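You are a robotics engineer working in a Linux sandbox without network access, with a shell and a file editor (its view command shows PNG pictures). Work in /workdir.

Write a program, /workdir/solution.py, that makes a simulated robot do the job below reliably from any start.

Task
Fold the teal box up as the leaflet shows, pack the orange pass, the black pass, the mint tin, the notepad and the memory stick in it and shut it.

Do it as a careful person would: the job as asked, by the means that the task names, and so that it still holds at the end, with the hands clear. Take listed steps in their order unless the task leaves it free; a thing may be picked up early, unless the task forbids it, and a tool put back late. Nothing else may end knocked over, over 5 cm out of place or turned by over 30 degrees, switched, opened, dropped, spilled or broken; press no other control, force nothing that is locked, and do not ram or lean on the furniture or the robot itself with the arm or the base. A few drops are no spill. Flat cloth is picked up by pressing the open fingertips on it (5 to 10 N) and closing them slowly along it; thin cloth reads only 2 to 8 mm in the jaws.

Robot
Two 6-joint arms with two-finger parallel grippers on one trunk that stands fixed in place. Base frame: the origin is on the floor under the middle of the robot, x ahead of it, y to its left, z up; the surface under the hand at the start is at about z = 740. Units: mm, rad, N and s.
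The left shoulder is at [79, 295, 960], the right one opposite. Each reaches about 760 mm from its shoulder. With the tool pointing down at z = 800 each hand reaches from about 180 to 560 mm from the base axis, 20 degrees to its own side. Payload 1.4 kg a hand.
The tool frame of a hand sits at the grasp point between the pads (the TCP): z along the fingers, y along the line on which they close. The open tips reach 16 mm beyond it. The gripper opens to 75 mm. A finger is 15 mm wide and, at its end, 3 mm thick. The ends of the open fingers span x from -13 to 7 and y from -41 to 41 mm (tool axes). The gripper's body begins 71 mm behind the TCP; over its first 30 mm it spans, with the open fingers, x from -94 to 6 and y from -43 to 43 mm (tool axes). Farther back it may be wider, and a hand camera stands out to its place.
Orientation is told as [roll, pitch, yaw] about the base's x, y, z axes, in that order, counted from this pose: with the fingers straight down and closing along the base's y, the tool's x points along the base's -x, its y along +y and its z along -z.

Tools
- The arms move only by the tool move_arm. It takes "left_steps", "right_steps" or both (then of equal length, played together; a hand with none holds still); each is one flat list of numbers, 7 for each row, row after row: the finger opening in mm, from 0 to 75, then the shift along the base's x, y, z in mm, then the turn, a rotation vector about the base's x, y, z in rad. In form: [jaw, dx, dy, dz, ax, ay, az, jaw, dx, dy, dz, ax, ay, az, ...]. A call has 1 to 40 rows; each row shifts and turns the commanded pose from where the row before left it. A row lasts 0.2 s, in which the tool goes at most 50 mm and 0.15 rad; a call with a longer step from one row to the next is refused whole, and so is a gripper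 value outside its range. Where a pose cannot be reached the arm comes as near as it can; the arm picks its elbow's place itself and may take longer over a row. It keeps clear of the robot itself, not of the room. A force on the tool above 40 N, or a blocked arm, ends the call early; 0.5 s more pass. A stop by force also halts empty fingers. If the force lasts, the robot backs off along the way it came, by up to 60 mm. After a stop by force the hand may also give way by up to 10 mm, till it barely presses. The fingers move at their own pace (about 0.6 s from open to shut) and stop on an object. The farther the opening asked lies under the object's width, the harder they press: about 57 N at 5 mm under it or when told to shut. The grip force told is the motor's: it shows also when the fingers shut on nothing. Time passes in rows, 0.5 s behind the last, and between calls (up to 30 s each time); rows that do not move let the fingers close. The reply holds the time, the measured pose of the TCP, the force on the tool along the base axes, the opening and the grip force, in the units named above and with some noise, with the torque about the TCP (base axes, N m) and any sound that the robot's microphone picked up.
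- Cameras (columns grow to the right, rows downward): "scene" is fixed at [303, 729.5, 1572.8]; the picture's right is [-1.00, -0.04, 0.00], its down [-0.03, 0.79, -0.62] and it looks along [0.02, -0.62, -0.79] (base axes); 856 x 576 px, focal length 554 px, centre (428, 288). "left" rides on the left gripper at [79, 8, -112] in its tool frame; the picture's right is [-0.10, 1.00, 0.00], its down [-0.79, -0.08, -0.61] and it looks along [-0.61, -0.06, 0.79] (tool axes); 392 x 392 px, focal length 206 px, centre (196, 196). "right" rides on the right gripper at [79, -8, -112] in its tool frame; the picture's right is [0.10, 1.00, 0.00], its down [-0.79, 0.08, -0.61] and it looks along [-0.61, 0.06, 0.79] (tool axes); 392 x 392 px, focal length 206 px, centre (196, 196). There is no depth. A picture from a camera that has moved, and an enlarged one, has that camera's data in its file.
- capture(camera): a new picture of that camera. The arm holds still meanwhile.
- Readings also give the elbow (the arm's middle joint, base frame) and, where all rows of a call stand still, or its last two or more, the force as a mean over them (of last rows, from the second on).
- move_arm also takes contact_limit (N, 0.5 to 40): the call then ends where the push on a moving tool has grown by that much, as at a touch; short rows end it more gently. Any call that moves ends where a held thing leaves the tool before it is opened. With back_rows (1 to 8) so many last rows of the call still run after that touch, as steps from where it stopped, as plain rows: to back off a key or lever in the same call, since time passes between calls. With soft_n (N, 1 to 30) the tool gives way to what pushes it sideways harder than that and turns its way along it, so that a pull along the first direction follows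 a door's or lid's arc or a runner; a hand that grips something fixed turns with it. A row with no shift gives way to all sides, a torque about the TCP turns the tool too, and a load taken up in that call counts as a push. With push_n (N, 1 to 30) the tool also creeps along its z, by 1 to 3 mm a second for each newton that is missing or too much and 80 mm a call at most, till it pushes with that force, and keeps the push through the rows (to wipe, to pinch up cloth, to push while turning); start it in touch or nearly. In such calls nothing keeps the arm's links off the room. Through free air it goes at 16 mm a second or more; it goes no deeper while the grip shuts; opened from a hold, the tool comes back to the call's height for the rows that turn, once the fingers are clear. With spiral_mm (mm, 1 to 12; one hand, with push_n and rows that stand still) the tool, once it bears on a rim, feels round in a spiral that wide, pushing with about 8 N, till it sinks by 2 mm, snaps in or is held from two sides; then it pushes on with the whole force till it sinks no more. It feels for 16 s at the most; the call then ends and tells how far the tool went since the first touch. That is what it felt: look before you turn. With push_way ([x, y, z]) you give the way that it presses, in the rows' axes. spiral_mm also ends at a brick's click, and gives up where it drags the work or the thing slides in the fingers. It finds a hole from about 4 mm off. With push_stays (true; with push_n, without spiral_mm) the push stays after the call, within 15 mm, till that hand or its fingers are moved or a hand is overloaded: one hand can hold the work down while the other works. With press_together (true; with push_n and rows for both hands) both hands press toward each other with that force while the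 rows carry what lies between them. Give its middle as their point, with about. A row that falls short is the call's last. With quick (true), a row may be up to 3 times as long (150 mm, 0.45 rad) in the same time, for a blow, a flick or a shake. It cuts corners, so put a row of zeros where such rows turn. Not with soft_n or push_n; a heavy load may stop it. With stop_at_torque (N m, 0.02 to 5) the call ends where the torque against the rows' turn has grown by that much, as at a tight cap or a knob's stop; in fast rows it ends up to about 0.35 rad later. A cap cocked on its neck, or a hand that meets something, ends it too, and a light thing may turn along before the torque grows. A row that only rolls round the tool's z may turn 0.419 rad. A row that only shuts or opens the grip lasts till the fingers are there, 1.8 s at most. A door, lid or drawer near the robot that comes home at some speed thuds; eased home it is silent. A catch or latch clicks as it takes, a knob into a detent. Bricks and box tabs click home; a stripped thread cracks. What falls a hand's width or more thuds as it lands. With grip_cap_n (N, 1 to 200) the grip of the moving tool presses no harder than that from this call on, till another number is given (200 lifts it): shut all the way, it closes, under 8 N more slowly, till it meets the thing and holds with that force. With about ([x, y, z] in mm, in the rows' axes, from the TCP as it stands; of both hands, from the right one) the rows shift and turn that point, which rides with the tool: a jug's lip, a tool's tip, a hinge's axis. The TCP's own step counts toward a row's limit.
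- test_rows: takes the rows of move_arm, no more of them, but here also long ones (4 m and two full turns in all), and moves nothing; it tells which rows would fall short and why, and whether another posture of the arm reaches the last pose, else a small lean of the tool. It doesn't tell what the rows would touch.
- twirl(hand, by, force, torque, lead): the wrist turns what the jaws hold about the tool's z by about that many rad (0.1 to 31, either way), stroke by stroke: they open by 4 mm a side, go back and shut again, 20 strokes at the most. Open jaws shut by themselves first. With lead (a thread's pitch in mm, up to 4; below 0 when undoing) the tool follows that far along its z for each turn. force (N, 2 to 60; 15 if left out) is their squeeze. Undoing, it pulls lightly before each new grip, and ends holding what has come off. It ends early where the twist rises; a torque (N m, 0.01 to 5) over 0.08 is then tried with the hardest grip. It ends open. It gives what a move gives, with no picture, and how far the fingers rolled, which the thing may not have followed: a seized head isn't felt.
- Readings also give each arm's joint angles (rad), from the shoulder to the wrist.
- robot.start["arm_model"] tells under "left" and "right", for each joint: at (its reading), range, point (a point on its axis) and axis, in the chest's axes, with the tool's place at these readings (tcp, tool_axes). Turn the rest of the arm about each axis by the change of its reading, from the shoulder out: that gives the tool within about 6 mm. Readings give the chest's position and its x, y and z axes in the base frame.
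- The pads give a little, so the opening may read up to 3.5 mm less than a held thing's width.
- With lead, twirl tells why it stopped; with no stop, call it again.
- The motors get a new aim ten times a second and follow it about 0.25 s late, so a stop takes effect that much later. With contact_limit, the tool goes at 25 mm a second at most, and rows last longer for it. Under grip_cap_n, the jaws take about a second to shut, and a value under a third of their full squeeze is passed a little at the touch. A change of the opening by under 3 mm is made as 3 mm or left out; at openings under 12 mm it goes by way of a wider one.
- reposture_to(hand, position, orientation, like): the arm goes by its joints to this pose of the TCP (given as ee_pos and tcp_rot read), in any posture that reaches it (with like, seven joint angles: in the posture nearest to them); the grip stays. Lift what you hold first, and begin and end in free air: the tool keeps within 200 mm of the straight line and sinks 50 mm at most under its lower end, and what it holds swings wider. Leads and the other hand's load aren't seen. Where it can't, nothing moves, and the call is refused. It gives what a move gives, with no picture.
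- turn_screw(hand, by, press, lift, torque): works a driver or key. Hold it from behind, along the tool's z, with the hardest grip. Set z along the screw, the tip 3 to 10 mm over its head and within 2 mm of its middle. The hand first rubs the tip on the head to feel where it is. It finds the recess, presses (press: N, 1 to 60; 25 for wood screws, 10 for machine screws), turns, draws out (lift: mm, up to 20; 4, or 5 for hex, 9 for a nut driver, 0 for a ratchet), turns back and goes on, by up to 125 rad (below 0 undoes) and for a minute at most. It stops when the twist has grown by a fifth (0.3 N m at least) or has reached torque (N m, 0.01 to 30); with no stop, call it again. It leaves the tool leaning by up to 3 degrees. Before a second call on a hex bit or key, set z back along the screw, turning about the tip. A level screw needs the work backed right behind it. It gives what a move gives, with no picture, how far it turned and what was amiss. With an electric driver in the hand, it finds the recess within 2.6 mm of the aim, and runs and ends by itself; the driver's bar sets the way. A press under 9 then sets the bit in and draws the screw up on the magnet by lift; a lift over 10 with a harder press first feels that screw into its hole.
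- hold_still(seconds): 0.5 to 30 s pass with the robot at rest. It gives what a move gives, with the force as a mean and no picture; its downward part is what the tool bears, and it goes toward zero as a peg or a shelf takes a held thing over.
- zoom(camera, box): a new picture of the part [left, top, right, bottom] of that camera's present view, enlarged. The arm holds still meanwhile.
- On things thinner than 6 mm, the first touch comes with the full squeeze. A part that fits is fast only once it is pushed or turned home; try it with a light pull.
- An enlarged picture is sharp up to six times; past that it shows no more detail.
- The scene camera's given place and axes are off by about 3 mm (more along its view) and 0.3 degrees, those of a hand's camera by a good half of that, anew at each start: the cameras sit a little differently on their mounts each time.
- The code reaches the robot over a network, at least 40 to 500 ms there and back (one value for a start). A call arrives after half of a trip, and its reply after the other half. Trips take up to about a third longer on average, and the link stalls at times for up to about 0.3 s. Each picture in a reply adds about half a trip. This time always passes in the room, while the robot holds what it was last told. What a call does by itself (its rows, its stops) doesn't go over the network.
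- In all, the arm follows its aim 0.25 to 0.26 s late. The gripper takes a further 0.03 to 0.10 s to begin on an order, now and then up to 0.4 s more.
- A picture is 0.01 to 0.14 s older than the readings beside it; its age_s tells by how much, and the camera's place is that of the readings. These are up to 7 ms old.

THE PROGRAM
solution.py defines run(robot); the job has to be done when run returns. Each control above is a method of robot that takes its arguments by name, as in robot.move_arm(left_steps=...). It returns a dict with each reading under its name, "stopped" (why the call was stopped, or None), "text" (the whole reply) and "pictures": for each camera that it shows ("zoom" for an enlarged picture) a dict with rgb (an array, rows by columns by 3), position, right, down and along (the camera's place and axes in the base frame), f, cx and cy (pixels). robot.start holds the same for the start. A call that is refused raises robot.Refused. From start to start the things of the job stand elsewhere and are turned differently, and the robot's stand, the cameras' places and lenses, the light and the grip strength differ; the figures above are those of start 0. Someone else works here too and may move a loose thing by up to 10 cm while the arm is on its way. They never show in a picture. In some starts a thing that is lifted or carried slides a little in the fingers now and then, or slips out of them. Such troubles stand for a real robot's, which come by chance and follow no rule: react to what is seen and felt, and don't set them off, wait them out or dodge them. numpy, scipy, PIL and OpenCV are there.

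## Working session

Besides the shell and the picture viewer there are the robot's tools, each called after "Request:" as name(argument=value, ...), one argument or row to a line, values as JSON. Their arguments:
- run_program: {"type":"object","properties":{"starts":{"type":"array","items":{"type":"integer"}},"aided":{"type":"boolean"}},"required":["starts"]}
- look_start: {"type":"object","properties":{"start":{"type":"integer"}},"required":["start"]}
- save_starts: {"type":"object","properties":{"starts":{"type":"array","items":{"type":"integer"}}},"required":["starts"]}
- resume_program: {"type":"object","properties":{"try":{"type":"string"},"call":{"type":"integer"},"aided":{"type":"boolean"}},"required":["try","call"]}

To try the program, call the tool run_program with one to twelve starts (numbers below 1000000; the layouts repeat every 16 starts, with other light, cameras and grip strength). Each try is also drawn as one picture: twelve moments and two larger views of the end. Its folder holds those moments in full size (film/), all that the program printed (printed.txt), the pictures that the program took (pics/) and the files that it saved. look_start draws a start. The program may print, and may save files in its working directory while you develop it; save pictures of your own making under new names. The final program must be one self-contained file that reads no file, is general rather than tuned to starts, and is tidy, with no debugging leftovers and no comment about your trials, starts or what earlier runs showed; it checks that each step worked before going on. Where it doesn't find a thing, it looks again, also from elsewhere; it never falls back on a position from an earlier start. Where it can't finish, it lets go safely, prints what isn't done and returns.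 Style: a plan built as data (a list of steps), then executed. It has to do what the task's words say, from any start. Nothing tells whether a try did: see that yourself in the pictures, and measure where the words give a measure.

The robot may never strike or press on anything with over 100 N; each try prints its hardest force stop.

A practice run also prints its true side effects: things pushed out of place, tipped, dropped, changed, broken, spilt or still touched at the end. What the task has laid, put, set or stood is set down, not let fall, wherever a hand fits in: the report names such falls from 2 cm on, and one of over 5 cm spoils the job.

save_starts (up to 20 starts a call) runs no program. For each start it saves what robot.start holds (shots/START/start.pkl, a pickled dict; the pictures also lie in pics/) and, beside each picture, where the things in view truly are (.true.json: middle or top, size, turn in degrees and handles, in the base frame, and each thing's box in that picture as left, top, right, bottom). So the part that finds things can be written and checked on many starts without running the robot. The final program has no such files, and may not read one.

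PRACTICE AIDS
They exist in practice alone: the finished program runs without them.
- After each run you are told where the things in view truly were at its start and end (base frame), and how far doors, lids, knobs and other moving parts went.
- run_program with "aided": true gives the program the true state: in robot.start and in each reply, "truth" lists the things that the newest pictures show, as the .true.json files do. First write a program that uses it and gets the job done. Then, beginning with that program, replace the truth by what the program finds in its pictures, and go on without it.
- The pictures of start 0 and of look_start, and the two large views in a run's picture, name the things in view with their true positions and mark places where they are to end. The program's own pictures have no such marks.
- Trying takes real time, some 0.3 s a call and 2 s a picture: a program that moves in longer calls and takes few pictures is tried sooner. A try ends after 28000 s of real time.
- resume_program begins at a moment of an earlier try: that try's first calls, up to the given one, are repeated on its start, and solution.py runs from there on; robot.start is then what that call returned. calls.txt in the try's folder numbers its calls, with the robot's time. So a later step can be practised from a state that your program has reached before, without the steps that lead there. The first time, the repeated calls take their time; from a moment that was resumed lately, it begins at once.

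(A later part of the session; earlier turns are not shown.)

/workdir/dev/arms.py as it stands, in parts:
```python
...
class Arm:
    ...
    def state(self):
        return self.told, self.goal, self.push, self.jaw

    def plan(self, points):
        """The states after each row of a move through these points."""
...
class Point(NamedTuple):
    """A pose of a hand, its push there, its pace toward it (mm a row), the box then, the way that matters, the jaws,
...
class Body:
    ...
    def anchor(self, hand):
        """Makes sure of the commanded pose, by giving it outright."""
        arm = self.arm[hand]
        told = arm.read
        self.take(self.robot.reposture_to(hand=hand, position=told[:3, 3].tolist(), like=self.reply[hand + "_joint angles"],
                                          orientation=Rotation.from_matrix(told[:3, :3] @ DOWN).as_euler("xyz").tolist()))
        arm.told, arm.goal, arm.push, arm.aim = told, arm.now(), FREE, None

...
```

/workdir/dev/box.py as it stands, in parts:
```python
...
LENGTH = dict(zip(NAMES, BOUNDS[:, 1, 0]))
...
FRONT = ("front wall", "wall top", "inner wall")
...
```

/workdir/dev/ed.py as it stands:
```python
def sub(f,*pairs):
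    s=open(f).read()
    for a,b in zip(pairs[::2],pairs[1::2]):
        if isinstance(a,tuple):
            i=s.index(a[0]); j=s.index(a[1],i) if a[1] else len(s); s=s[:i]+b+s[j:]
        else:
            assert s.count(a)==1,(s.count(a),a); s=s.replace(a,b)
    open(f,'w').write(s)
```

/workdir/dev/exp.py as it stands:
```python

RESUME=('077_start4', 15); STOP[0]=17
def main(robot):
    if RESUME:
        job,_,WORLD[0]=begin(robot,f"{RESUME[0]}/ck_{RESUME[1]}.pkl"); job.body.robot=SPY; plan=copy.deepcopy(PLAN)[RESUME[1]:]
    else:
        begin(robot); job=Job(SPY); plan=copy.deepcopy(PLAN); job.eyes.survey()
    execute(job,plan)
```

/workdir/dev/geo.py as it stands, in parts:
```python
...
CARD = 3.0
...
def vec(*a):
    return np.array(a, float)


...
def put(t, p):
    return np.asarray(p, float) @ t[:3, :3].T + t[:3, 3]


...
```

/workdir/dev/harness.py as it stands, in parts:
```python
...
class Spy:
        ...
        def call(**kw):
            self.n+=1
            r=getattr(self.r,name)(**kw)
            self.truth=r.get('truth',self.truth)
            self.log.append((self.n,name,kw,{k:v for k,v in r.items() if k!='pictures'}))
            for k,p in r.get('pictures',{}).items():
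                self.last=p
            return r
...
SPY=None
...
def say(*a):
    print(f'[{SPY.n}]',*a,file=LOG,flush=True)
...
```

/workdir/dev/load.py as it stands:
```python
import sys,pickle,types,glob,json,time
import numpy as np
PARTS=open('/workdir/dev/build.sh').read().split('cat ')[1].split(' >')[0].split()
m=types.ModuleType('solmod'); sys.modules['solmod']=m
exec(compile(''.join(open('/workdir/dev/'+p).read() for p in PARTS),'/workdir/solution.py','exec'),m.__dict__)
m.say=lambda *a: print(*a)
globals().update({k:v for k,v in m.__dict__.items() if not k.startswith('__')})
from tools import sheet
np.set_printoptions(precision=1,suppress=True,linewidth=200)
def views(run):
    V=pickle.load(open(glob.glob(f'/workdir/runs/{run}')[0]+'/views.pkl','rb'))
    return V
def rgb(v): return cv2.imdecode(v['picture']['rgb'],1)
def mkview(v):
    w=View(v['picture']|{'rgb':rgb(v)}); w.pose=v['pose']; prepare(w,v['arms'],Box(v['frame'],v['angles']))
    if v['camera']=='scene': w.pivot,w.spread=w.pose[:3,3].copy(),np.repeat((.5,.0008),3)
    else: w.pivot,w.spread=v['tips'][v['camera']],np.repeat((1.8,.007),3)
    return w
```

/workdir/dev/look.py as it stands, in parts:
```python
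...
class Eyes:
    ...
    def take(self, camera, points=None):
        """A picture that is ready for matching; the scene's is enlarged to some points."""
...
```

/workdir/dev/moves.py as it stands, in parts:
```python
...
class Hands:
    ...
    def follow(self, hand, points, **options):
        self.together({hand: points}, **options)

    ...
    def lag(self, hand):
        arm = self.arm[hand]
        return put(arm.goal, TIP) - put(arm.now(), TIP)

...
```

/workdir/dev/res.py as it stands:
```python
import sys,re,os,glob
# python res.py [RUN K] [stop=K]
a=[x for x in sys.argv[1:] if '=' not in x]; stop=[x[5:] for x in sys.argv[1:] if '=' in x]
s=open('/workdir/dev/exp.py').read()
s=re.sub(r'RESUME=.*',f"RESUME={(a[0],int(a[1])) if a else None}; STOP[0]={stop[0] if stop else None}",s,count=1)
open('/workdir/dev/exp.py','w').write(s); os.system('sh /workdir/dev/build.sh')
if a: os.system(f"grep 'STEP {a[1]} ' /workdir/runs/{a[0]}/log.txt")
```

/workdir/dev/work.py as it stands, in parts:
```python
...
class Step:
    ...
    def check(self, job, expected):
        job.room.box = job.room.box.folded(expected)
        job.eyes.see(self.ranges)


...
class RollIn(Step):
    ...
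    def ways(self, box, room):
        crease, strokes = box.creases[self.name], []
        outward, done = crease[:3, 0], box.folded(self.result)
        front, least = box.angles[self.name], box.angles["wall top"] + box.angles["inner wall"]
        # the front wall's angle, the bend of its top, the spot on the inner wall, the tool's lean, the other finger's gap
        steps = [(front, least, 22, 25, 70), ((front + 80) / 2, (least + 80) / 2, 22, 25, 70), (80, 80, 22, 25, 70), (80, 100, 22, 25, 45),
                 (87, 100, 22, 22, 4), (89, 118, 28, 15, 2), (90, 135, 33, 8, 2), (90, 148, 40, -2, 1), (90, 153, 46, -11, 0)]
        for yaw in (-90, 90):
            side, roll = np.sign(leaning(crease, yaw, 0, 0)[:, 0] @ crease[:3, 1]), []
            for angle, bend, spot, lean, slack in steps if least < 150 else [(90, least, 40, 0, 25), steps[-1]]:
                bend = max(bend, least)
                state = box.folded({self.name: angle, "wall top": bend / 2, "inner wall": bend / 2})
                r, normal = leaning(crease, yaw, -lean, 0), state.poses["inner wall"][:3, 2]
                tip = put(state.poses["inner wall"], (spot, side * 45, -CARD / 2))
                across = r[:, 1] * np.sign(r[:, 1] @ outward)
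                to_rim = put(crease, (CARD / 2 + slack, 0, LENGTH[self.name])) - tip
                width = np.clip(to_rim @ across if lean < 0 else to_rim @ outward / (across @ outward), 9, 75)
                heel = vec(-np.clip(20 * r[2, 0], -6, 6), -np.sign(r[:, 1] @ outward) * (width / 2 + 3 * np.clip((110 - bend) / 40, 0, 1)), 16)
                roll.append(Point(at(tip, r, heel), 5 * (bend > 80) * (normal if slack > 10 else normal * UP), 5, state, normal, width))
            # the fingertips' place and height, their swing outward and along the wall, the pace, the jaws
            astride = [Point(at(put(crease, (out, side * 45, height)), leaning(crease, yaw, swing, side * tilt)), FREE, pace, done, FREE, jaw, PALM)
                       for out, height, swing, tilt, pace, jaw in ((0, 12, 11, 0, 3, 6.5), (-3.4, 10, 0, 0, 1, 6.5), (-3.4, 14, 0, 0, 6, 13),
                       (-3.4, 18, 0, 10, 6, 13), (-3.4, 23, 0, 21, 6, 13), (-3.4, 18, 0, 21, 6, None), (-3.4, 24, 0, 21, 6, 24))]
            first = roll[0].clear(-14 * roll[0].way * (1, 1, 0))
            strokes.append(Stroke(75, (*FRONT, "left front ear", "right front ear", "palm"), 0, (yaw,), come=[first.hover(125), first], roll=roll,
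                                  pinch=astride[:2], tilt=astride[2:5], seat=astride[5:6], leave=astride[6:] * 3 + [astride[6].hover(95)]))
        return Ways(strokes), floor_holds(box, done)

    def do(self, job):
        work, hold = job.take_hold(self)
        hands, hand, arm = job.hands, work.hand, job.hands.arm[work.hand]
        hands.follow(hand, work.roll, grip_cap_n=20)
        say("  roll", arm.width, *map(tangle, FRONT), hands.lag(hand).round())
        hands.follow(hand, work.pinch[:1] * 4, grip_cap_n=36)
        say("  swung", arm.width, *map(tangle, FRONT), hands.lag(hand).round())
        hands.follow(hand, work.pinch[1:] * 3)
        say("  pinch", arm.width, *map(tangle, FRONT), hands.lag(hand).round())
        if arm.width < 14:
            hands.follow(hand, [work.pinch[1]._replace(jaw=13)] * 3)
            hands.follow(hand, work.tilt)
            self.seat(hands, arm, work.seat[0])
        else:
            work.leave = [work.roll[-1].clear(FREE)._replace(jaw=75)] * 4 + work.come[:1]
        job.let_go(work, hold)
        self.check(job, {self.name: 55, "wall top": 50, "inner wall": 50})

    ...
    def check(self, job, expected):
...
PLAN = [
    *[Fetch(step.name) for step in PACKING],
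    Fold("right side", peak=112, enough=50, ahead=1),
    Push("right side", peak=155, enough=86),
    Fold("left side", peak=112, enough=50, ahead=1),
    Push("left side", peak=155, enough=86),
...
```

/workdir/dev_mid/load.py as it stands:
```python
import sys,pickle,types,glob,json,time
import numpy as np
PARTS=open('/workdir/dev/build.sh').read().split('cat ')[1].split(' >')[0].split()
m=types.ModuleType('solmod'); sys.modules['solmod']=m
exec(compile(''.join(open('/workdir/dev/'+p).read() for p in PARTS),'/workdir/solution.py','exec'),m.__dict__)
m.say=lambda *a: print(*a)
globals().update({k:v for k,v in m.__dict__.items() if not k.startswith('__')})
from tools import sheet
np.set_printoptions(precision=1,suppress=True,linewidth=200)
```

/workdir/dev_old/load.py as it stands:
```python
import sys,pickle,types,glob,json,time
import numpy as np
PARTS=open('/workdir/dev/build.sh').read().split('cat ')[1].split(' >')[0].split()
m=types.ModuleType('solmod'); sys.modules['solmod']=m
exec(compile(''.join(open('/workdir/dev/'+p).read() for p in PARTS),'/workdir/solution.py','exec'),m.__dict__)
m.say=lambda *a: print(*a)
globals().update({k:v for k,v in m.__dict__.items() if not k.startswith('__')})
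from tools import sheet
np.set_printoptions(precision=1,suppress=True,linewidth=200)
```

```bash
cd /workdir/dev; cut -c1-170 ../runs/078_start4/log.txt
```

```text
[518] STEP 15 RollIn front wall t 950 cpu 1
[518]  settle [0.71] r(90,) l(25, 55, 45, 34, 315) 
[523]  see lrs 355/477 398,-51,3 e2,1,0 l-1,1,0 r-1,-3,1
[526]   roll 37.0 90.5 98.2 46.6 [ 1.  2. -7.]
[527]   swung 22.1 90.6 84.5 78.2 [  2.  -3. -12.]
[528]   pinch 8.9 90.0 70.2 109.8 [  2.   3. -15.]
[531] LEFT 5 7
[535]   seat 18 9.6 10.1 8.0 89.8 69.6 108.6 
[537]   seat 24 8.9 10.1 8.5 89.9 69.6 108.8 
[539]   seat 28 8.200000000000001 9.4 7.7 89.5 89.4 91.1 heard: click, click
[545]  see lrs 153/266 399,-50,4 e2,1,0 l1,0,0 r2,-2,0
[545] STEP 16 Fold right lid wing t 999 cpu 2
[545]  settle [1.0] l(-90, 0, 0) 
[549]  see ls 174/287 401,-51,4 e4,0,0 l-1,0,0
[554]   stand 2.4 58 57.4 13.4 [ 1. -1. -1.] [6.4, -2.9, 24.3]
[555]   lift 58 57.4 48.5 G 0.2
[559]  see ls 178/289 400,-51,5 e4,0,1 l-1,0,0 Rw7~4(6)
[559]  settle [1.0] l(-90, 0, 0) 
[565]   stand 3.0 58 57.8 11.8 [ 1. -0. -0.] [4.6, -2.4, 23.1]
[566]   lift 58 57.8 49.7 G 4.5
[570]  see ls 180/292 399,-52,6 e4,0,1 l0,0,0 Rw19~2(18)
[570]  settle [1.0] l(-90, 0, 0) 
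[575]   stand 1.7 56 55.0 14.4 [1. 0. 0.] [5.2, -0.4, 20.8]
[578] LEFT 7 7
[581]   lift 56 55.0 45.1 31.2 21.8 G 0.0
[585]  see ls 176/296 396,-54,7 e5,0,1 l0,0,1 Rw51~1(50)
[585]  settle [1.0] l(-90, 0, 0) 
[591]   stand 2.2 42 38.2 0.2 [ 2. -0. -0.] [5.0, -0.7, 19.7]
[593]   lift 42 38.2 16.1 8.6 G 1.9
[597]  see ls 177/289 394,-54,7 e4,0,1 l0,0,1 Rw61~1(60)
[597]  settle [1.0] l(-90, 0, 0) 
[600]   bend 19.0 155.8 G 0.0
[604]  see ls 189/301 393,-55,7 e4,0,1 l1,1,1 Rw92~1(93)
[604] STEP 17 Fold left lid wing t 1113 cpu 6
[604] END cpu 5 clock None
```

```bash
cd /workdir/dev; export OMP_NUM_THREADS=1; cat > /tmp/e.py <<'E'
from ed import sub
sub('work.py',
('''        # the front wall's angle, the bend of its top,''','''        for yaw in (-90, 90):
            side, roll'''),'''        # the front wall's angle, the bend of its top, the spot on the inner wall, the tool's lean, the other finger's gap
        stiff = [(front, least, 22, 25, 70), ((front + 80) / 2, (least + 80) / 2, 22, 25, 70), (80, 80, 22, 25, 70), (80, 100, 22, 25, 35)]
        limp = [(front, least, 22, 35, 70), (55, 105, 30, 35, 25), (60, 112, 32, 35, 0), (72, 110, 30, 30, 0)]
        steps = (stiff if least < 64 else limp) + [(87, 100, 22, 22, 1), (89, 118, 28, 15, 1), (90, 135, 33, 8, 2), (90, 148, 40, -2, 1), (90, 153, 46, -11, 0)]
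''',
('                to_rim = put(crease','                heel = vec('),'''                wall = state.poses[self.name]
                to_rim = put(wall, (LENGTH[self.name], 0, -CARD / 2)) - tip
                width = min(max(to_rim @ across, to_rim @ wall[:3, 2] / min(across @ wall[:3, 2], -0.3)) + slack, 75)
''',
'''            # the fingertips' place and height, their swing outward and along the wall, the pace, the jaws
''','''            # the fingertips' place and height, their swing outward and along the wall, the pace, the jaws
''',
('        hands.follow(hand, work.pinch[:1] * 4, grip_cap_n=36)','        if arm.width < 14:'),'''        for again in (False, True, True):
            if 14 <= arm.width < 30 or not again:
                hands.follow(hand, [work.pinch[0]._replace(jaw=arm.width + 12)] * 4 * again + work.pinch[:1] * 4, grip_cap_n=36)
                say("  swung", arm.width, *map(tangle, FRONT), hands.lag(hand).round())
                hands.follow(hand, work.pinch[1:] * 3)
                say("  pinch", arm.width, *map(tangle, FRONT), hands.lag(hand).round())
''')
sub('exp.py','''plan=copy.deepcopy(PLAN)[RESUME[1]:]
''','''plan=copy.deepcopy(PLAN)[RESUME[1]:]
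        if CALL:
            SPY.n=CALL; job.body.take(robot.start)
            for h,a in job.body.arm.items(): a.jaw=a.width; job.body.anchor(h)
            plan[0].check(job,{})
''')
sub('res.py',"stop=[x[5:] for x in sys.argv[1:] if '=' in x]","stop=[x[5:] for x in sys.argv[1:] if 'stop=' in x]; call=[x[5:] for x in sys.argv[1:] if 'call=' in x]",
'if stop else None}"','if stop else None}; CALL={call[0] if call else None}"')
E
PYTHONPATH=. python /tmp/e.py; python res.py 077_start4 15 stop=16 call=532
```

```text
[518] STEP 15 RollIn front wall t 950 cpu 58
```

Request:
resume_program(
  try="077_start4",
  call=532,
  aided=true,
)

```text
start 4: the program ran to its end; ended at 1019 s after 27 calls; force stops 0; side effects: none; picture: runs/079_start4/film.png
truly, at the start (base frame, mm): teal box middle [522.0, -85.0, 741.0], turned 32.0 degrees; orange pass middle [418.0, -334.0, 748.0], turned 51.0 degrees; teal box inside top [521.0, -84.0, 743.0], turned 32.0 degrees; black pass middle [631.0, -383.0, 748.0], turned 0.0 degrees; mint tin middle [536.0, 287.0, 749.0], turned -44.0 degrees; notepad middle [651.0, 494.0, 749.0], turned -43.0 degrees; memory stick middle [446.0, 491.0, 749.0], turned 15.0 degrees; teal box left back ear middle [347.0, -55.0, 741.0], turned to 0.0 degrees (shut 90.0, open 0.0); teal box left side middle [408.0, -155.0, 741.0], turned to 0.0 degrees (shut 90.0, open 0.0); teal box left lid wing middle [294.0, 51.0, 741.0], turned to 0.0 degrees (shut 90.0, open 0.0); teal box left front ear middle [470.0, -255.0, 741.0], turned to -0.0 degrees (shut 90.0, open 0.0); teal box back wall middle [460.0, 16.0, 741.0], turned to -0.0 degrees (shut 90.0, open 0.0); teal box lid middle [401.0, 112.0, 741.0], turned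 to -0.0 degrees (shut 90.0, open 0.0); teal box front wall middle [584.0, -186.0, 741.0], turned to -0.0 degrees (shut 90.0, open 0.0); teal box wall top middle [599.0, -211.0, 741.0], turned to -0.0 degrees (shut 90.0, open 0.0); teal box inner wall middle [615.0, -236.0, 741.0], turned to -0.0 degrees (shut 90.0, open 0.0)
truly, at the end (base frame, mm): teal box middle [400.0, -62.0, 741.0], turned 4.0 degrees; orange pass middle [396.0, -443.0, 748.0], turned 33.0 degrees; teal box inside top [400.0, -60.0, 743.0], turned 4.0 degrees; black pass middle [526.0, -439.0, 748.0], turned -12.0 degrees; mint tin middle [393.0, 413.0, 749.0], turned -22.0 degrees; notepad middle [396.0, 554.0, 749.0], turned -23.0 degrees; memory stick middle [446.0, 491.0, 749.0], turned 15.0 degrees; teal box wall top middle [406.0, -150.0, 795.0], turned to 80.8 degrees (shut 90.0, open 0.0); teal box right back ear middle [471.0, 25.0, 768.0], turned to 102.1 degrees (shut 90.0, open 0.0); teal box inner wall middle [406.0, -147.0, 770.0], turned to 98.3 degrees (shut 90.0, open 0.0); teal box front wall middle [406.0, -154.0, 768.0], turned to 89.5 degrees (shut 90.0, open 0.0); teal box back wall middle [392.0, 56.0, 742.0], turned to 0.0 degrees (shut 90.0, open 0.0); teal box left back ear middle [317.0, 19.0, 767.0], turned to 92.7 degrees (shut 90.0, open 0.0); teal box right side middle [506.0, -55.0, 768.0], turned to 90.6 degrees (shut 90.0, open 0.0); teal box left side middle [294.0, -69.0, 768.0], turned to 91.4 degrees (shut 90.0, open 0.0); teal box lid middle [384.0, 169.0, 741.0], turned to -0.0 degrees (shut 90.0, open 0.0)
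truly, parts that move: teal box left back ear turns from 90 (shut) to 0 (open) degrees: 0 at the start, 0 to 92.8 on the way, 92.7 at the end; teal box left side turns from 90 (shut) to 0 (open) degrees: 0 at the start, 0 to 92 on the way, 91.4 at the end; teal box left lid wing turns from 90 (shut) to 0 (open) degrees: 0 at the start, 0 to 0 on the way, 0 at the end; teal box left front ear turns from 90 (shut) to 0 (open) degrees: -0 at the start, -0 to 96.1 on the way, 89.6 at the end; teal box back wall turns from 90 (shut) to 0 (open) degrees: -0 at the start, -0.2 to -0 on the way, 0 at the end; teal box lid turns from 90 (shut) to 0 (open) degrees: -0 at the start, -0 to -0 on the way, -0 at the end; teal box front wall turns from 90 (shut) to 0 (open) degrees: -0 at the start, -0 to 90.6 on the way, 89.5 at the end; teal box wall top turns from 90 (shut) to 0 (open) degrees: -0 at the start, -0 to 97.9 on the way, 80.8 at the end
```

```bash
cd /workdir/dev; cut -c1-170 ../runs/079_start4/log.txt
```

```text
[537]  see lrs 266/373 397,-51,4 e1,1,0 l-1,0,-1 r-1,-2,1 F39~1(38) T75~2(75)
[537] STEP 15 RollIn front wall t 975 cpu 1
[537]  settle [0.67] r(90,) l(25, 55, 45, 34, 315) 
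[542]   roll 37.2 82.0 54.7 70.9 [  2.   3. -27.]
[543]   swung 16.8 90.6 74.5 94.1 [  1.  -3. -17.]
[544]   pinch 8.9 89.9 71.3 108.8 [  1.   2. -19.]
[548]   seat 18 9.6 10.1 4.0 89.9 69.5 108.9 
[549] LEFT 8 12
[553]   seat 24 8.9 9.4 9.6 89.6 81.0 99.4 heard: click, click
[559]  see lrs 159/267 397,-50,4 e1,0,0 l1,0,0 r-1,-1,1
[559] STEP 16 Fold right lid wing t 1018 cpu 2
[559] END cpu 2 clock None
```

```bash
cd /workdir/dev; export OMP_NUM_THREADS=1
python res.py; cat dry.py | head -50
```

```text
from load import *
from lay import truth
LEAF={0:(648,12,-12),1:(620,76,-9),2:(720,-5,0),3:(650,-93,-12),4:(780,-47,12),5:(616,-37,3),6:(740,50,3),7:(686,-58,-15),8:(645,-190,-4),9:(660,-9,-6),10:(698,155,-6),11:(635,184,-3),12:(600,-80,14),13:(586,120,2),14:(656,135,0),15:(635,-25,3)}
def setup(n):
    class R: start=pickle.load(open(f'../shots/{n}/start.pkl','rb'))
    job=Job(R); T=truth(n); room=job.room
    F=lambda k: flat_pose(*T[k]['centre'][:2],np.radians(T[k]['yaw']))
    room.box=Box(F('teal box')); room.things={k:F(k) for k in LOOKS}
    x,y,a=LEAF[n]; room.things['leaflet']=flat_pose(x,y,np.radians(a))@pose(r=rot((0,np.radians(27),0)))
    room.edge=min(room.box.frame[0,3]-160,*(f[0,3]-30 for f in room.things.values()))
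    ac=[f[1,3] for f in room.things.values()]; room.span=min(ac)-60,max(ac)+60
    return job
def dry(n):
    job=setup(n); room=job.room; out=[]; m.say=lambda *a: 0
    def carry(name,goals):
        s,st=job.hands.best(carries(room.box,name,room.things[name],goals),None,np.eye(4),[k for k,f in room.things.items() if f[2,3]>TABLE]) if goals else (0,[])
        if st: room.things[name]=st[0].how[1]
        out.append(f"{name[:3]}{'>' if st and st[0].how[1][2,3]==TABLE else ''}{s*100:.0f}"); return bool(st)
    def slide(frame):
        for name in room.in_the_way(job.path_to(frame)[1:]): carry(name,job.free_spots(name,job.path_to(frame)))
        boxes=job.path_to(frame)
        s,_=job.hands.best(presses("lid", grid((-60, 0, 60), (200, 275)), boxes, 9, 4),presses("floor", grid((-55, 0, 55), (-45, 10)), boxes, 9, 4), np.eye(4))
        out.append(f'[{ints(xyyaw(frame))}:{s*100:.0f}]'); room.box=boxes[-1]
    job.slide=slide; t=time.time()
    for k,step in enumerate(PLAN):
        job.content,job.ahead=.55,PLAN[k+1:k+1+step.ahead]
        if isinstance(step,Fetch):
            for _ in range(3):
                if step.lack(room)<=0: break
                if isinstance(step,Pack) and carry(step.name,step.goals(room.box.frame)): room.laid.add(step.name); continue
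                if not carry(step.name,job.free_spots(step.name,[room.box.folded({"back wall": 0, "lid": 0})])):
                    f=room.things[step.name]; w=drags(room.box,step.name,f,bearing(job.hands.arm[nearer(f[:3,3])],f[:,3]))
                    s,st=job.hands.best(w,None,np.eye(4)) if w else (0,[]); out.append(f'DRAG{s*100:.0f}')
                    if st: room.things[step.name]=pose(st[0].press[1].pose[:3,3]-st[0].press[0].pose[:3,3])@f; room.things[step.name][2,3]=TABLE
            continue
        try: job.settle(step); s=job.hands.best(*step.ways(Box(HOME,room.box.angles),room),room.box.frame@inv(HOME))[0]
        except Trouble: s=-1
        out.append(f"{SHORT[step.name]}{s*100:.0f}"); room.box=room.box.folded(step.result)
    print(n,*out,f'{time.time()-t:.0f}s',flush=True)
if __name__=='__main__':
    for n in sys.argv[1].split(','): dry(int(n))
```

Request:
run_program(
  starts=[17,19,21,22,23,25,26,30],
  aided=true,
)

```text
start 17: the program ran to its end; ended at 1474 s after 740 calls; force stops 0; side effects: none; picture: runs/080_start17/film.png
truly, at the start (base frame, mm): teal box middle [402.0, -4.0, 741.0], turned -7.0 degrees; orange pass middle [357.0, -342.0, 748.0], turned 148.0 degrees; teal box inside top [402.0, -2.0, 743.0], turned -7.0 degrees; black pass middle [553.0, -266.0, 748.0], turned 24.0 degrees; mint tin middle [296.0, 429.0, 749.0], turned -62.0 degrees; notepad middle [418.0, 425.0, 749.0], turned 90.0 degrees; memory stick middle [639.0, 374.0, 749.0], turned -112.0 degrees; green lanyard head middle [300.0, -689.0, 795.0], turned -90.0 degrees; long lanyard rest middle [291.0, -765.0, 765.0], turned -90.0 degrees; teal box inner wall middle [379.0, -180.0, 741.0], turned to -0.0 degrees (shut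 90.0, open 0.0); teal box left lid wing middle [310.0, 245.0, 741.0], turned to 0.0 degrees (shut 90.0, open 0.0); teal box lid flap middle [446.0, 333.0, 741.0], turned to 0.0 degrees (shut 90.0, open 0.0); teal box wall top middle [383.0, -151.0, 741.0], turned to -0.0 degrees (shut 90.0, open 0.0); teal box front wall middle [387.0, -121.0, 741.0], turned to -0.0 degrees (shut 90.0, open 0.0); teal box lid middle [432.0, 225.0, 741.0], turned to 0.0 degrees (shut 90.0, open 0.0); teal box right front ear middle [519.0, -138.0, 741.0], turned to -0.0 degrees (shut 90.0, open 0.0)
truly, at the end (base frame, mm): teal box middle [382.0, -44.0, 741.0], turned -11.0 degrees; teal box inside top [382.0, -42.0, 743.0], turned -11.0 degrees; green lanyard head middle [300.0, -689.0, 795.0], turned -90.0 degrees; long lanyard rest middle [291.0, -765.0, 765.0], turned -90.0 degrees; teal box wall top middle [365.0, -131.0, 795.0], turned to 85.6 degrees (shut 90.0, open 0.0); teal box front wall middle [365.0, -134.0, 768.0], turned to 89.5 degrees (shut 90.0, open 0.0); teal box lid flap middle [367.0, -122.0, 786.0], turned to 90.5 degrees (shut 90.0, open 0.0); teal box left front ear middle [290.0, -116.0, 768.0], turned to 89.6 degrees (shut 90.0, open 0.0); teal box inner wall middle [366.0, -127.0, 769.0], turned to 93.6 degrees (shut 90.0, open 0.0)
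truly, parts that move: teal box inner wall turns from 90 (shut) to 0 (open) degrees: -0 at the start, -0.2 to 111.8 on the way, 93.6 at the end; teal box left lid wing turns from 90 (shut) to 0 (open) degrees: 0 at the start, 0 to 151 on the way, 89.9 at the end; teal box lid flap turns from 90 (shut) to 0 (open) degrees: 0 at the start, 0 to 143.1 on the way, 90.5 at the end; teal box wall top turns from 90 (shut) to 0 (open) degrees: -0 at the start, -0 to 93.3 on the way, 85.6 at the end; teal box front wall turns from 90 (shut) to 0 (open) degrees: -0 at the start, -0.1 to 90.5 on the way, 89.5 at the end; teal box lid turns from 90 (shut) to 0 (open) degrees: 0 at the start, -1.6 to 91.7 on the way, 88.1 at the end; teal box right front ear turns from 90 (shut) to 0 (open) degrees: -0 at the start, -76.7 to 148.4 on the way, 89.6 at the end; teal box left back ear turns from 90 (shut) to 0 (open) degrees: 0 at the start, -77 to 157 on the way, 92.9 at the end

start 19: the program ran to its end; ended at 1344 s after 630 calls; force stops 0; side effects: none; picture: runs/080_start19/film.png
truly, at the start (base frame, mm): teal box middle [374.0, -178.0, 741.0], turned 15.0 degrees; orange pass middle [288.0, -488.0, 748.0], turned 118.0 degrees; teal box inside top [374.0, -176.0, 743.0], turned 15.0 degrees; black pass middle [593.0, -508.0, 748.0], turned 126.0 degrees; mint tin middle [272.0, 257.0, 749.0], turned 60.0 degrees; notepad middle [374.0, 344.0, 749.0], turned 155.0 degrees; memory stick middle [613.0, 230.0, 749.0], turned 9.0 degrees; teal box lid middle [315.0, 46.0, 741.0], turned to 0.0 degrees (shut 90.0, open 0.0); teal box lid flap middle [288.0, 151.0, 741.0], turned to 0.0 degrees (shut 90.0, open 0.0); teal box left lid wing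 middle [196.0, 18.0, 741.0], turned to 0.0 degrees (shut 90.0, open 0.0); teal box back wall middle [344.0, -63.0, 741.0], turned to -0.0 degrees (shut 90.0, open 0.0); teal box right lid wing middle [433.0, 81.0, 741.0], turned to 0.0 degrees (shut 90.0, open 0.0); teal box left back ear middle [216.0, -98.0, 741.0], turned to 0.0 degrees (shut 90.0, open 0.0); teal box left side middle [245.0, -211.0, 741.0], turned to 0.0 degrees (shut 90.0, open 0.0); teal box left front ear middle [275.0, -325.0, 741.0], turned to -0.0 degrees (shut 90.0, open 0.0); teal box front wall middle [404.0, -292.0, 741.0], turned to -0.0 degrees (shut 90.0, open 0.0)
truly, at the end (base frame, mm): teal box middle [376.0, -65.0, 741.0], turned -7.0 degrees; orange pass middle [321.0, -79.0, 751.0], turned 173.0 degrees; teal box inside top [376.0, -63.0, 743.0], turned -7.0 degrees; black pass middle [428.0, -94.0, 751.0], turned 174.0 degrees; mint tin middle [272.0, 257.0, 749.0], turned 60.0 degrees; notepad middle [374.0, 344.0, 749.0], turned 155.0 degrees; memory stick middle [467.0, 402.0, 749.0], turned 27.0 degrees; teal box right side middle [482.0, -78.0, 768.0], turned to 90.4 degrees (shut 90.0, open 0.0); teal box wall top middle [366.0, -153.0, 795.0], turned to 80.2 degrees (shut 90.0, open 0.0); teal box left lid wing middle [301.0, 173.0, 791.0], turned to 87.9 degrees (shut 90.0, open 0.0); teal box inner wall middle [366.0, -149.0, 770.0], turned to 98.9 degrees (shut 90.0, open 0.0); teal box front wall middle [365.0, -156.0, 768.0], turned to 89.6 degrees (shut 90.0, open 0.0); teal box right back ear middle [463.0, 9.0, 768.0], turned to 99.3 degrees (shut 90.0, open 0.0); teal box lid flap middle [413.0, 247.0, 808.0], turned to 77.3 degrees (shut 90.0, open 0.0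); teal box back wall middle [390.0, 52.0, 747.0], turned to 12.7 degrees (shut 90.0, open 0.0); teal box left side middle [271.0, -53.0, 768.0], turned to 90.3 degrees (shut 90.0, open 0.0)
truly, parts that move: teal box lid turns from 90 (shut) to 0 (open) degrees: 0 at the start, -1.7 to 9.9 on the way, -1.7 at the end; teal box lid flap turns from 90 (shut) to 0 (open) degrees: 0 at the start, 0 to 131 on the way, 77.3 at the end; teal box left lid wing turns from 90 (shut) to 0 (open) degrees: 0 at the start, 0 to 147.7 on the way, 87.9 at the end; teal box back wall turns from 90 (shut) to 0 (open) degrees: -0 at the start, -0.1 to 12.7 on the way, 12.7 at the end; teal box right lid wing turns from 90 (shut) to 0 (open) degrees: 0 at the start, 0 to 158.2 on the way, 94.4 at the end; teal box left back ear turns from 90 (shut) to 0 (open) degrees: 0 at the start, -76.8 to 154.4 on the way, 91.3 at the end; teal box left side turns from 90 (shut) to 0 (open) degrees: 0 at the start, 0 to 160.4 on the way, 90.3 at the end; teal box left front ear turns from 90 (shut) to 0 (open) degrees: -0 at the start, -76.8 to 140.9 on the way, 89.6 at the end
EXC

start 21: the program ran to its end; ended at 1552 s after 778 calls; force stops 0; side effects: none; picture: runs/080_start21/film.png
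truly, at the start (base frame, mm): teal box middle [357.0, -60.0, 741.0], turned 4.0 degrees; orange pass middle [246.0, -398.0, 748.0], turned 159.0 degrees; teal box inside top [357.0, -59.0, 743.0], turned 4.0 degrees; black pass middle [498.0, -349.0, 748.0], turned 16.0 degrees; mint tin middle [267.0, 475.0, 749.0], turned -72.0 degrees; notepad middle [470.0, 320.0, 749.0], turned 128.0 degrees; memory stick middle [345.0, 509.0, 749.0], turned 81.0 degrees; teal box lid flap middle [336.0, 279.0, 741.0], turned to 0.0 degrees (shut 90.0, open 0.0); teal box lid middle [343.0, 170.0, 741.0], turned to 0.0 degrees (shut 90.0, open 0.0); teal box left lid wing middle [220.0, 166.0, 741.0], turned to 0.0 degrees (shut 90.0, open 0.0); teal box right lid wing middle [465.0, 182.0, 741.0], turned to 0.0 degrees (shut 90.0, open 0.0); teal box back wall middle [350.0, 58.0, 741.0], turned to -0.0 degrees (shut 90.0, open 0.0); teal box left back ear middle [217.0, 48.0, 741.0], turned to 0.0 degrees (shut 90.0, open 0.0); teal box inner wall middle [369.0, -238.0, 741.0], turned to -0.0 degrees (shut 90.0, open 0.0); teal box right back ear middle [483.0, 65.0, 741.0], turned to 0.0 degrees (shut 90.0, open 0.0); teal box wall top middle [367.0, -208.0, 741.0], turned to -0.0 degrees (shut 90.0, open 0.0)
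truly, at the end (base frame, mm): teal box middle [402.0, -10.0, 741.0], turned -1.0 degrees; green lanyard head middle [250.0, -739.0, 795.0], turned -90.0 degrees; long lanyard rest middle [241.0, -815.0, 765.0], turned -90.0 degrees; teal box left front ear middle [322.0, -97.0, 768.0], turned to 89.6 degrees (shut 90.0, open 0.0)
truly, parts that move: teal box lid flap turns from 90 (shut) to 0 (open) degrees: 0 at the start, 0 to 140.9 on the way, 87.1 at the end; teal box lid turns from 90 (shut) to 0 (open) degrees: 0 at the start, -1.6 to 93.4 on the way, 92.8 at the end; teal box left lid wing turns from 90 (shut) to 0 (open) degrees: 0 at the start, 0 to 158.9 on the way, 89.3 at the end; teal box right lid wing turns from 90 (shut) to 0 (open) degrees: 0 at the start, 0 to 157.8 on the way, 94 at the end; teal box back wall turns from 90 (shut) to 0 (open) degrees: -0 at the start, -0.1 to 87.9 on the way, 87.9 at the end; teal box left back ear turns from 90 (shut) to 0 (open) degrees: 0 at the start, -75.2 to 157.6 on the way, 92.1 at the end; teal box inner wall turns from 90 (shut) to 0 (open) degrees: -0 at the start, -0.1 to 110.2 on the way, 94.6 at the end; teal box right back ear turns from 90 (shut) to 0 (open) degrees: 0 at the start, -45.5 to 166.5 on the way, 92.4 at the end

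start 22: the program ran to its end; ended at 1568 s after 804 calls; force stops 0; side effects: none; picture: runs/080_start22/film.png
truly, at the start (base frame, mm): teal box middle [509.0, 59.0, 741.0], turned 13.0 degrees; orange pass middle [446.0, -266.0, 748.0], turned 48.0 degrees; teal box inside top [508.0, 60.0, 743.0], turned 13.0 degrees; black pass middle [682.0, -235.0, 748.0], turned -95.0 degrees; mint tin middle [541.0, 587.0, 749.0], turned -12.0 degrees; notepad middle [449.0, 536.0, 749.0], turned -7.0 degrees; memory stick middle [704.0, 374.0, 749.0], turned 113.0 degrees; teal box left lid wing middle [336.0, 259.0, 741.0], turned to 0.0 degrees (shut 90.0, open 0.0); teal box lid middle [456.0, 284.0, 741.0], turned to 0.0 degrees (shut 90.0, open 0.0); teal box lid flap middle [431.0, 389.0, 741.0], turned to 0.0 degrees (shut 90.0, open 0.0); teal box left back ear middle [352.0, 143.0, 741.0], turned to 0.0 degrees (shut 90.0, open 0.0); teal box back wall middle [482.0, 174.0, 741.0], turned to -0.0 degrees (shut 90.0, open 0.0); teal box left side middle [379.0, 28.0, 741.0], turned to 0.0 degrees (shut 90.0, open 0.0); teal box left front ear middle [406.0, -86.0, 741.0], turned to -0.0 degrees (shut 90.0, open 0.0); teal box right lid wing middle [575.0, 315.0, 741.0], turned to 0.0 degrees (shut 90.0, open 0.0); teal box right back ear middle [611.0, 203.0, 741.0], turned to 0.0 degrees (shut 90.0, open 0.0)
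truly, at the end (base frame, mm): teal box inside top [393.0, -15.0, 743.0], turned -20.0 degrees; green lanyard head middle [450.0, -689.0, 795.0], turned -90.0 degrees; pass sleeve middle [350.0, -761.0, 784.0], turned -90.0 degrees; long lanyard rest middle [441.0, -765.0, 765.0], turned -90.0 degrees; teal box wall top middle [362.0, -99.0, 795.0], turned to 79.8 degrees (shut 90.0, open 0.0); teal box front wall middle [361.0, -102.0, 768.0], turned to 89.6 degrees (shut 90.0, open 0.0); teal box inner wall middle [363.0, -96.0, 770.0], turned to 99.3 degrees (shut 90.0, open 0.0); teal box lid flap middle [364.0, -92.0, 774.0], turned to 88.6 degrees (shut 90.0, open 0.0)
truly, parts that move: teal box left lid wing turns from 90 (shut) to 0 (open) degrees: 0 at the start, 0 to 147.6 on the way, 88.2 at the end; teal box lid turns from 90 (shut) to 0 (open) degrees: 0 at the start, -1.7 to 91.8 on the way, 91.2 at the end; teal box lid flap turns from 90 (shut) to 0 (open) degrees: 0 at the start, 0 to 140.1 on the way, 88.6 at the end; teal box left back ear turns from 90 (shut) to 0 (open) degrees: 0 at the start, -75.7 to 155.9 on the way, 92.1 at the end; teal box back wall turns from 90 (shut) to 0 (open) degrees: -0 at the start, -0.1 to 90.5 on the way, 88.2 at the end; teal box left side turns from 90 (shut) to 0 (open) degrees: 0 at the start, 0 to 160.1 on the way, 90.4 at the end; teal box left front ear turns from 90 (shut) to 0 (open) degrees: -0 at the start, -72.8 to 144.7 on the way, 89.6 at the end; teal box right lid wing turns from 90 (shut) to 0 (open) degrees: 0 at the start, 0 to 159.1 on the way, 94.8 at the end

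start 23: the program ran to its end; ended at 1799 s after 837 calls; force stops 0; side effects: none; picture: runs/080_start23/film.png
truly, at the start (base frame, mm): teal box middle [475.0, -81.0, 741.0], turned -1.0 degrees; orange pass middle [337.0, -441.0, 748.0], turned 43.0 degrees; teal box inside top [475.0, -80.0, 743.0], turned -1.0 degrees; black pass middle [495.0, -419.0, 748.0], turned 125.0 degrees; mint tin middle [306.0, 386.0, 749.0], turned -19.0 degrees; notepad middle [485.0, 536.0, 749.0], turned 55.0 degrees; memory stick middle [650.0, 455.0, 749.0], turned 15.0 degrees; teal box left front ear middle [340.0, -196.0, 741.0], turned to -0.0 degrees (shut 90.0, open 0.0); teal box inner wall middle [472.0, -259.0, 741.0], turned to -0.0 degrees (shut 90.0, open 0.0); green lanyard head middle [350.0, -739.0, 795.0], turned -90.0 degrees; teal box wall top middle [472.0, -229.0, 741.0], turned to -0.0 degrees (shut 90.0, open 0.0); teal box front wall middle [473.0, -200.0, 741.0], turned to -0.0 degrees (shut 90.0, open 0.0); teal box lid flap middle [482.0, 258.0, 741.0], turned to 0.0 degrees (shut 90.0, open 0.0); teal box left side middle [342.0, -79.0, 741.0], turned to 0.0 degrees (shut 90.0, open 0.0); teal box left lid wing middle [357.0, 156.0, 741.0], turned to 0.0 degrees (shut 90.0, open 0.0)
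truly, at the end (base frame, mm): teal box middle [279.0, -178.0, 741.0], turned 1.0 degrees; orange pass middle [228.0, -215.0, 751.0], turned 1.0 degrees; teal box inside top [279.0, -177.0, 743.0], turned 1.0 degrees; black pass middle [344.0, -213.0, 751.0], turned -179.0 degrees; mint tin middle [241.0, -144.0, 752.0], turned 180.0 degrees; notepad middle [319.0, -148.0, 752.0], turned 1.0 degrees; memory stick middle [289.0, -226.0, 752.0], turned -89.0 degrees; teal box wall top middle [280.0, -267.0, 794.0], turned to 93.4 degrees (shut 90.0, open 0.0); teal box lid flap middle [277.0, -21.0, 947.0], turned to 84.3 degrees (shut 90.0, open 0.0); teal box inner wall middle [280.0, -263.0, 768.0], turned to 85.8 degrees (shut 90.0, open 0.0); teal box left lid wing middle [176.0, -42.0, 864.0], turned to 90.4 degrees (shut 90.0, open 0.0); teal box lid middle [277.0, -22.0, 856.0], turned to 40.6 degrees (shut 90.0, open 0.0); teal box front wall middle [280.0, -270.0, 768.0], turned to 89.5 degrees (shut 90.0, open 0.0); teal box left side middle [173.0, -179.0, 768.0], turned to 91.4 degrees (shut 90.0, open 0.0); teal box right lid wing middle [378.0, -40.0, 864.0], turned to 94.7 degrees (shut 90.0, open 0.0); teal box right side middle [385.0, -177.0, 768.0], turned to 91.4 degrees (shut 90.0, open 0.0)
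truly, parts that move: teal box left front ear turns from 90 (shut) to 0 (open) degrees: -0 at the start, -76.2 to 140.7 on the way, 89.6 at the end; teal box inner wall turns from 90 (shut) to 0 (open) degrees: -0 at the start, -0.1 to 110.7 on the way, 85.8 at the end; teal box wall top turns from 90 (shut) to 0 (open) degrees: -0 at the start, -0 to 98.1 on the way, 93.4 at the end; teal box front wall turns from 90 (shut) to 0 (open) degrees: -0 at the start, -0.1 to 90.5 on the way, 89.5 at the end; teal box lid flap turns from 90 (shut) to 0 (open) degrees: 0 at the start, 0 to 145 on the way, 84.3 at the end; teal box left side turns from 90 (shut) to 0 (open) degrees: 0 at the start, 0 to 160.4 on the way, 91.4 at the end; teal box left lid wing turns from 90 (shut) to 0 (open) degrees: 0 at the start, 0 to 152.7 on the way, 90.4 at the end; teal box back wall turns from 90 (shut) to 0 (open) degrees: -0 at the start, -0.1 to 59.4 on the way, 38.1 at the end
EXC

start 25: the program ran to its end; ended at 1090 s after 512 calls; force stops 3, the hardest at 41 N; side effects: none; picture: runs/080_start25/film.png
truly, at the start (base frame, mm): teal box middle [445.0, -4.0, 741.0], turned -12.0 degrees; orange pass middle [350.0, -358.0, 748.0], turned -114.0 degrees; teal box inside top [445.0, -2.0, 743.0], turned -12.0 degrees; black pass middle [497.0, -427.0, 748.0], turned 24.0 degrees; mint tin middle [320.0, 384.0, 749.0], turned 46.0 degrees; notepad middle [396.0, 506.0, 749.0], turned 95.0 degrees; memory stick middle [506.0, 429.0, 749.0], turned 133.0 degrees; teal box left back ear middle [338.0, 138.0, 741.0], turned to 0.0 degrees (shut 90.0, open 0.0); teal box left lid wing middle [373.0, 251.0, 741.0], turned to 0.0 degrees (shut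 90.0, open 0.0); teal box back wall middle [469.0, 112.0, 741.0], turned to -0.0 degrees (shut 90.0, open 0.0); teal box lid middle [492.0, 222.0, 741.0], turned to 0.0 degrees (shut 90.0, open 0.0); teal box left side middle [314.0, 23.0, 741.0], turned to 0.0 degrees (shut 90.0, open 0.0); teal box lid flap middle [514.0, 328.0, 741.0], turned to 0.0 degrees (shut 90.0, open 0.0); teal box right lid wing middle [613.0, 200.0, 741.0], turned to 0.0 degrees (shut 90.0, open 0.0); teal box right back ear middle [599.0, 84.0, 741.0], turned to 0.0 degrees (shut 90.0, open 0.0); teal box inner wall middle [408.0, -178.0, 741.0], turned to -0.0 degrees (shut 90.0, open 0.0)
truly, at the end (base frame, mm): teal box middle [362.0, -94.0, 742.0], turned -2.0 degrees; orange pass middle [350.0, -358.0, 748.0], turned -114.0 degrees; teal box inside top [362.0, -93.0, 743.0], turned -2.0 degrees; black pass middle [497.0, -427.0, 748.0], turned 24.0 degrees; mint tin middle [320.0, 384.0, 749.0], turned 46.0 degrees; notepad middle [396.0, 506.0, 749.0], turned 95.0 degrees; memory stick middle [506.0, 429.0, 749.0], turned 133.0 degrees; teal box inner wall middle [358.0, -192.0, 796.0], turned to 62.0 degrees (shut 90.0, open 0.0); teal box wall top middle [357.0, -218.0, 787.0], turned to 52.9 degrees (shut 90.0, open 0.0); teal box left front ear middle [282.0, -181.0, 767.0], turned to 88.6 degrees (shut 90.0, open 0.0); teal box front wall middle [358.0, -202.0, 762.0], turned to 51.7 degrees (shut 90.0, open 0.0); teal box right back ear middle [441.0, -14.0, 767.0], turned to 100.3 degrees (shut 90.0, open 0.0); teal box back wall middle [366.0, 24.0, 742.0], turned to -0.1 degrees (shut 90.0, open 0.0); teal box left side middle [256.0, -91.0, 768.0], turned to 91.9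 degrees (shut 90.0, open 0.0); teal box left back ear middle [288.0, -5.0, 767.0], turned to 93.5 degrees (shut 90.0, open 0.0); teal box right side middle [467.0, -98.0, 768.0], turned to 91.9 degrees (shut 90.0, open 0.0)
truly, parts that move: teal box left back ear turns from 90 (shut) to 0 (open) degrees: 0 at the start, -77.9 to 157.3 on the way, 93.5 at the end; teal box left lid wing turns from 90 (shut) to 0 (open) degrees: 0 at the start, 0 to 0.1 on the way, 0.1 at the end; teal box back wall turns from 90 (shut) to 0 (open) degrees: -0 at the start, -0.1 to 2.1 on the way, -0.1 at the end; teal box lid turns from 90 (shut) to 0 (open) degrees: 0 at the start, 0 to 0.1 on the way, 0 at the end; teal box left side turns from 90 (shut) to 0 (open) degrees: 0 at the start, 0 to 160.7 on the way, 91.9 at the end; teal box lid flap turns from 90 (shut) to 0 (open) degrees: 0 at the start, 0 to 0 on the way, 0 at the end; teal box right lid wing turns from 90 (shut) to 0 (open) degrees: 0 at the start, 0 to 0.1 on the way, 0.1 at the end; teal box right back ear turns from 90 (shut) to 0 (open) degrees: 0 at the start, -75.7 to 168.9 on the way, 100.3 at the end
EXC

start 26: the program ran to its end; ended at 1633 s after 842 calls; force stops 2, the hardest at 40 N; side effects: none; picture: runs/080_start26/film.png
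truly, at the start (base frame, mm): teal box middle [425.0, 141.0, 741.0], turned 143.0 degrees; orange pass middle [414.0, -241.0, 748.0], turned -172.0 degrees; teal box inside top [424.0, 139.0, 743.0], turned 143.0 degrees; black pass middle [616.0, -221.0, 748.0], turned -101.0 degrees; mint tin middle [332.0, 510.0, 749.0], turned -69.0 degrees; notepad middle [540.0, 431.0, 749.0], turned -12.0 degrees; memory stick middle [427.0, 521.0, 749.0], turned 106.0 degrees; teal box right front ear middle [391.0, 315.0, 741.0], turned to 0.0 degrees (shut 90.0, open 0.0); teal box lid middle [285.0, -43.0, 741.0], turned to -0.0 degrees (shut 90.0, open 0.0); teal box back wall middle [354.0, 47.0, 741.0], turned to -0.0 degrees (shut 90.0, open 0.0); teal box right lid wing middle [185.0, 29.0, 741.0], turned to 0.0 degrees (shut 90.0, open 0.0); teal box right side middle [319.0, 222.0, 741.0], turned to 0.0 degrees (shut 90.0, open 0.0); teal box right back ear middle [248.0, 128.0, 741.0], turned to 0.0 degrees (shut 90.0, open 0.0); teal box lid flap middle [219.0, -129.0, 741.0], turned to 0.0 degrees (shut 90.0, open 0.0); teal box front wall middle [497.0, 235.0, 741.0], turned to -0.0 degrees (shut 90.0, open 0.0); teal box left lid wing middle [381.0, -120.0, 741.0], turned to 0.0 degrees (shut 90.0, open 0.0)
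truly, at the end (base frame, mm): teal box middle [316.0, 369.0, 741.0], turned -166.0 degrees; orange pass middle [363.0, 418.0, 751.0], turned -166.0 degrees; teal box inside top [316.0, 368.0, 743.0], turned -166.0 degrees; black pass middle [257.0, 391.0, 751.0], turned 14.0 degrees; mint tin middle [362.0, 345.0, 752.0], turned -166.0 degrees; notepad middle [285.0, 330.0, 752.0], turned -166.0 degrees; memory stick middle [304.0, 415.0, 752.0], turned -76.0 degrees; teal box wall top middle [294.0, 455.0, 795.0], turned to 87.3 degrees (shut 90.0, open 0.0); teal box inner wall middle [295.0, 451.0, 769.0], turned to 92.0 degrees (shut 90.0, open 0.0); teal box front wall middle [293.0, 458.0, 768.0], turned to 89.5 degrees (shut 90.0, open 0.0); teal box lid flap middle [358.0, 204.0, 955.0], turned to 34.1 degrees (shut 90.0, open 0.0); teal box left side middle [418.0, 395.0, 768.0], turned to 91.4 degrees (shut 90.0, open 0.0); teal box right side middle [213.0, 343.0, 768.0], turned to 91.0 degrees (shut 90.0, open 0.0); teal box left back ear middle [411.0, 308.0, 767.0], turned to 100.3 degrees (shut 90.0, open 0.0); teal box right back ear middle [263.0, 267.0, 767.0], turned to 94.1 degrees (shut 90.0, open 0.0); teal box back wall middle [344.0, 258.0, 754.0], turned to 27.5 degrees (shut 90.0, open 0.0)
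truly, parts that move: teal box right front ear turns from 90 (shut) to 0 (open) degrees: 0 at the start, -73.3 to 143.6 on the way, 89.6 at the end; teal box lid turns from 90 (shut) to 0 (open) degrees: -0 at the start, -1.7 to 88.4 on the way, 87.5 at the end; teal box back wall turns from 90 (shut) to 0 (open) degrees: -0 at the start, -0.1 to 90.6 on the way, 27.5 at the end; teal box right lid wing turns from 90 (shut) to 0 (open) degrees: 0 at the start, 0 to 158.5 on the way, 132.7 at the end; teal box right side turns from 90 (shut) to 0 (open) degrees: 0 at the start, 0 to 159.6 on the way, 91 at the end; teal box right back ear turns from 90 (shut) to 0 (open) degrees: 0 at the start, -74.3 to 157.5 on the way, 94.1 at the end; teal box lid flap turns from 90 (shut) to 0 (open) degrees: 0 at the start, 0 to 144.6 on the way, 34.1 at the end; teal box front wall turns from 90 (shut) to 0 (open) degrees: -0 at the start, -0.1 to 90.6 on the way, 89.5 at the end
EXC

start 30: the program ran to its end; ended at 1736 s after 806 calls; force stops 0; side effects: none; picture: runs/080_start30/film.png
truly, at the start (base frame, mm): teal box middle [454.0, 42.0, 741.0], turned -10.0 degrees; orange pass middle [347.0, -234.0, 748.0], turned 11.0 degrees; teal box inside top [454.0, 44.0, 743.0], turned -10.0 degrees; black pass middle [705.0, -250.0, 748.0], turned 34.0 degrees; mint tin middle [535.0, 450.0, 749.0], turned -5.0 degrees; notepad middle [545.0, 578.0, 749.0], turned 167.0 degrees; memory stick middle [340.0, 483.0, 749.0], turned -162.0 degrees; teal box left front ear middle [303.0, -51.0, 741.0], turned to -0.0 degrees (shut 90.0, open 0.0); teal box left side middle [323.0, 65.0, 741.0], turned to 0.0 degrees (shut 90.0, open 0.0); teal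 box front wall middle [434.0, -74.0, 741.0], turned to -0.0 degrees (shut 90.0, open 0.0); teal box wall top middle [428.0, -104.0, 741.0], turned to -0.0 degrees (shut 90.0, open 0.0); teal box inner wall middle [423.0, -133.0, 741.0], turned to -0.0 degrees (shut 90.0, open 0.0); teal box left lid wing middle [374.0, 295.0, 741.0], turned to 0.0 degrees (shut 90.0, open 0.0); teal box left back ear middle [343.0, 181.0, 741.0], turned to 0.0 degrees (shut 90.0, open 0.0); teal box back wall middle [474.0, 159.0, 741.0], turned to -0.0 degrees (shut 90.0, open 0.0); teal box lid middle [494.0, 270.0, 741.0], turned to 0.0 degrees (shut 90.0, open 0.0)
truly, at the end (base frame, mm): teal box middle [343.0, -23.0, 741.0], turned -14.0 degrees; green lanyard head middle [350.0, -689.0, 795.0], turned -90.0 degrees; pass sleeve middle [250.0, -761.0, 784.0], turned -90.0 degrees; long lanyard rest middle [341.0, -765.0, 765.0], turned -90.0 degrees; teal box wall top middle [322.0, -109.0, 795.0], turned to 79.2 degrees (shut 90.0, open 0.0); teal box lid flap middle [324.0, -100.0, 795.0], turned to 91.6 degrees (shut 90.0, open 0.0); teal box front wall middle [322.0, -112.0, 768.0], turned to 89.6 degrees (shut 90.0, open 0.0); teal box inner wall middle [323.0, -105.0, 770.0], turned to 99.9 degrees (shut 90.0, open 0.0); teal box left front ear middle [247.0, -90.0, 768.0], turned to 89.6 degrees (shut 90.0, open 0.0)
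truly, parts that move: teal box left front ear turns from 90 (shut) to 0 (open) degrees: -0 at the start, -78.1 to 141.9 on the way, 89.6 at the end; teal box left side turns from 90 (shut) to 0 (open) degrees: 0 at the start, 0 to 160.8 on the way, 89.6 at the end; teal box front wall turns from 90 (shut) to 0 (open) degrees: -0 at the start, -0.6 to 90.5 on the way, 89.6 at the end; teal box wall top turns from 90 (shut) to 0 (open) degrees: -0 at the start, -0 to 80.7 on the way, 79.2 at the end; teal box inner wall turns from 90 (shut) to 0 (open) degrees: -0 at the start, -0.2 to 124.1 on the way, 99.9 at the end; teal box left lid wing turns from 90 (shut) to 0 (open) degrees: 0 at the start, 0 to 155.2 on the way, 90.8 at the end; teal box left back ear turns from 90 (shut) to 0 (open) degrees: 0 at the start, -78.1 to 152.4 on the way, 89.4 at the end; teal box back wall turns from 90 (shut) to 0 (open) degrees: -0 at the start, -0.1 to 87 on the way, 87 at the end
```

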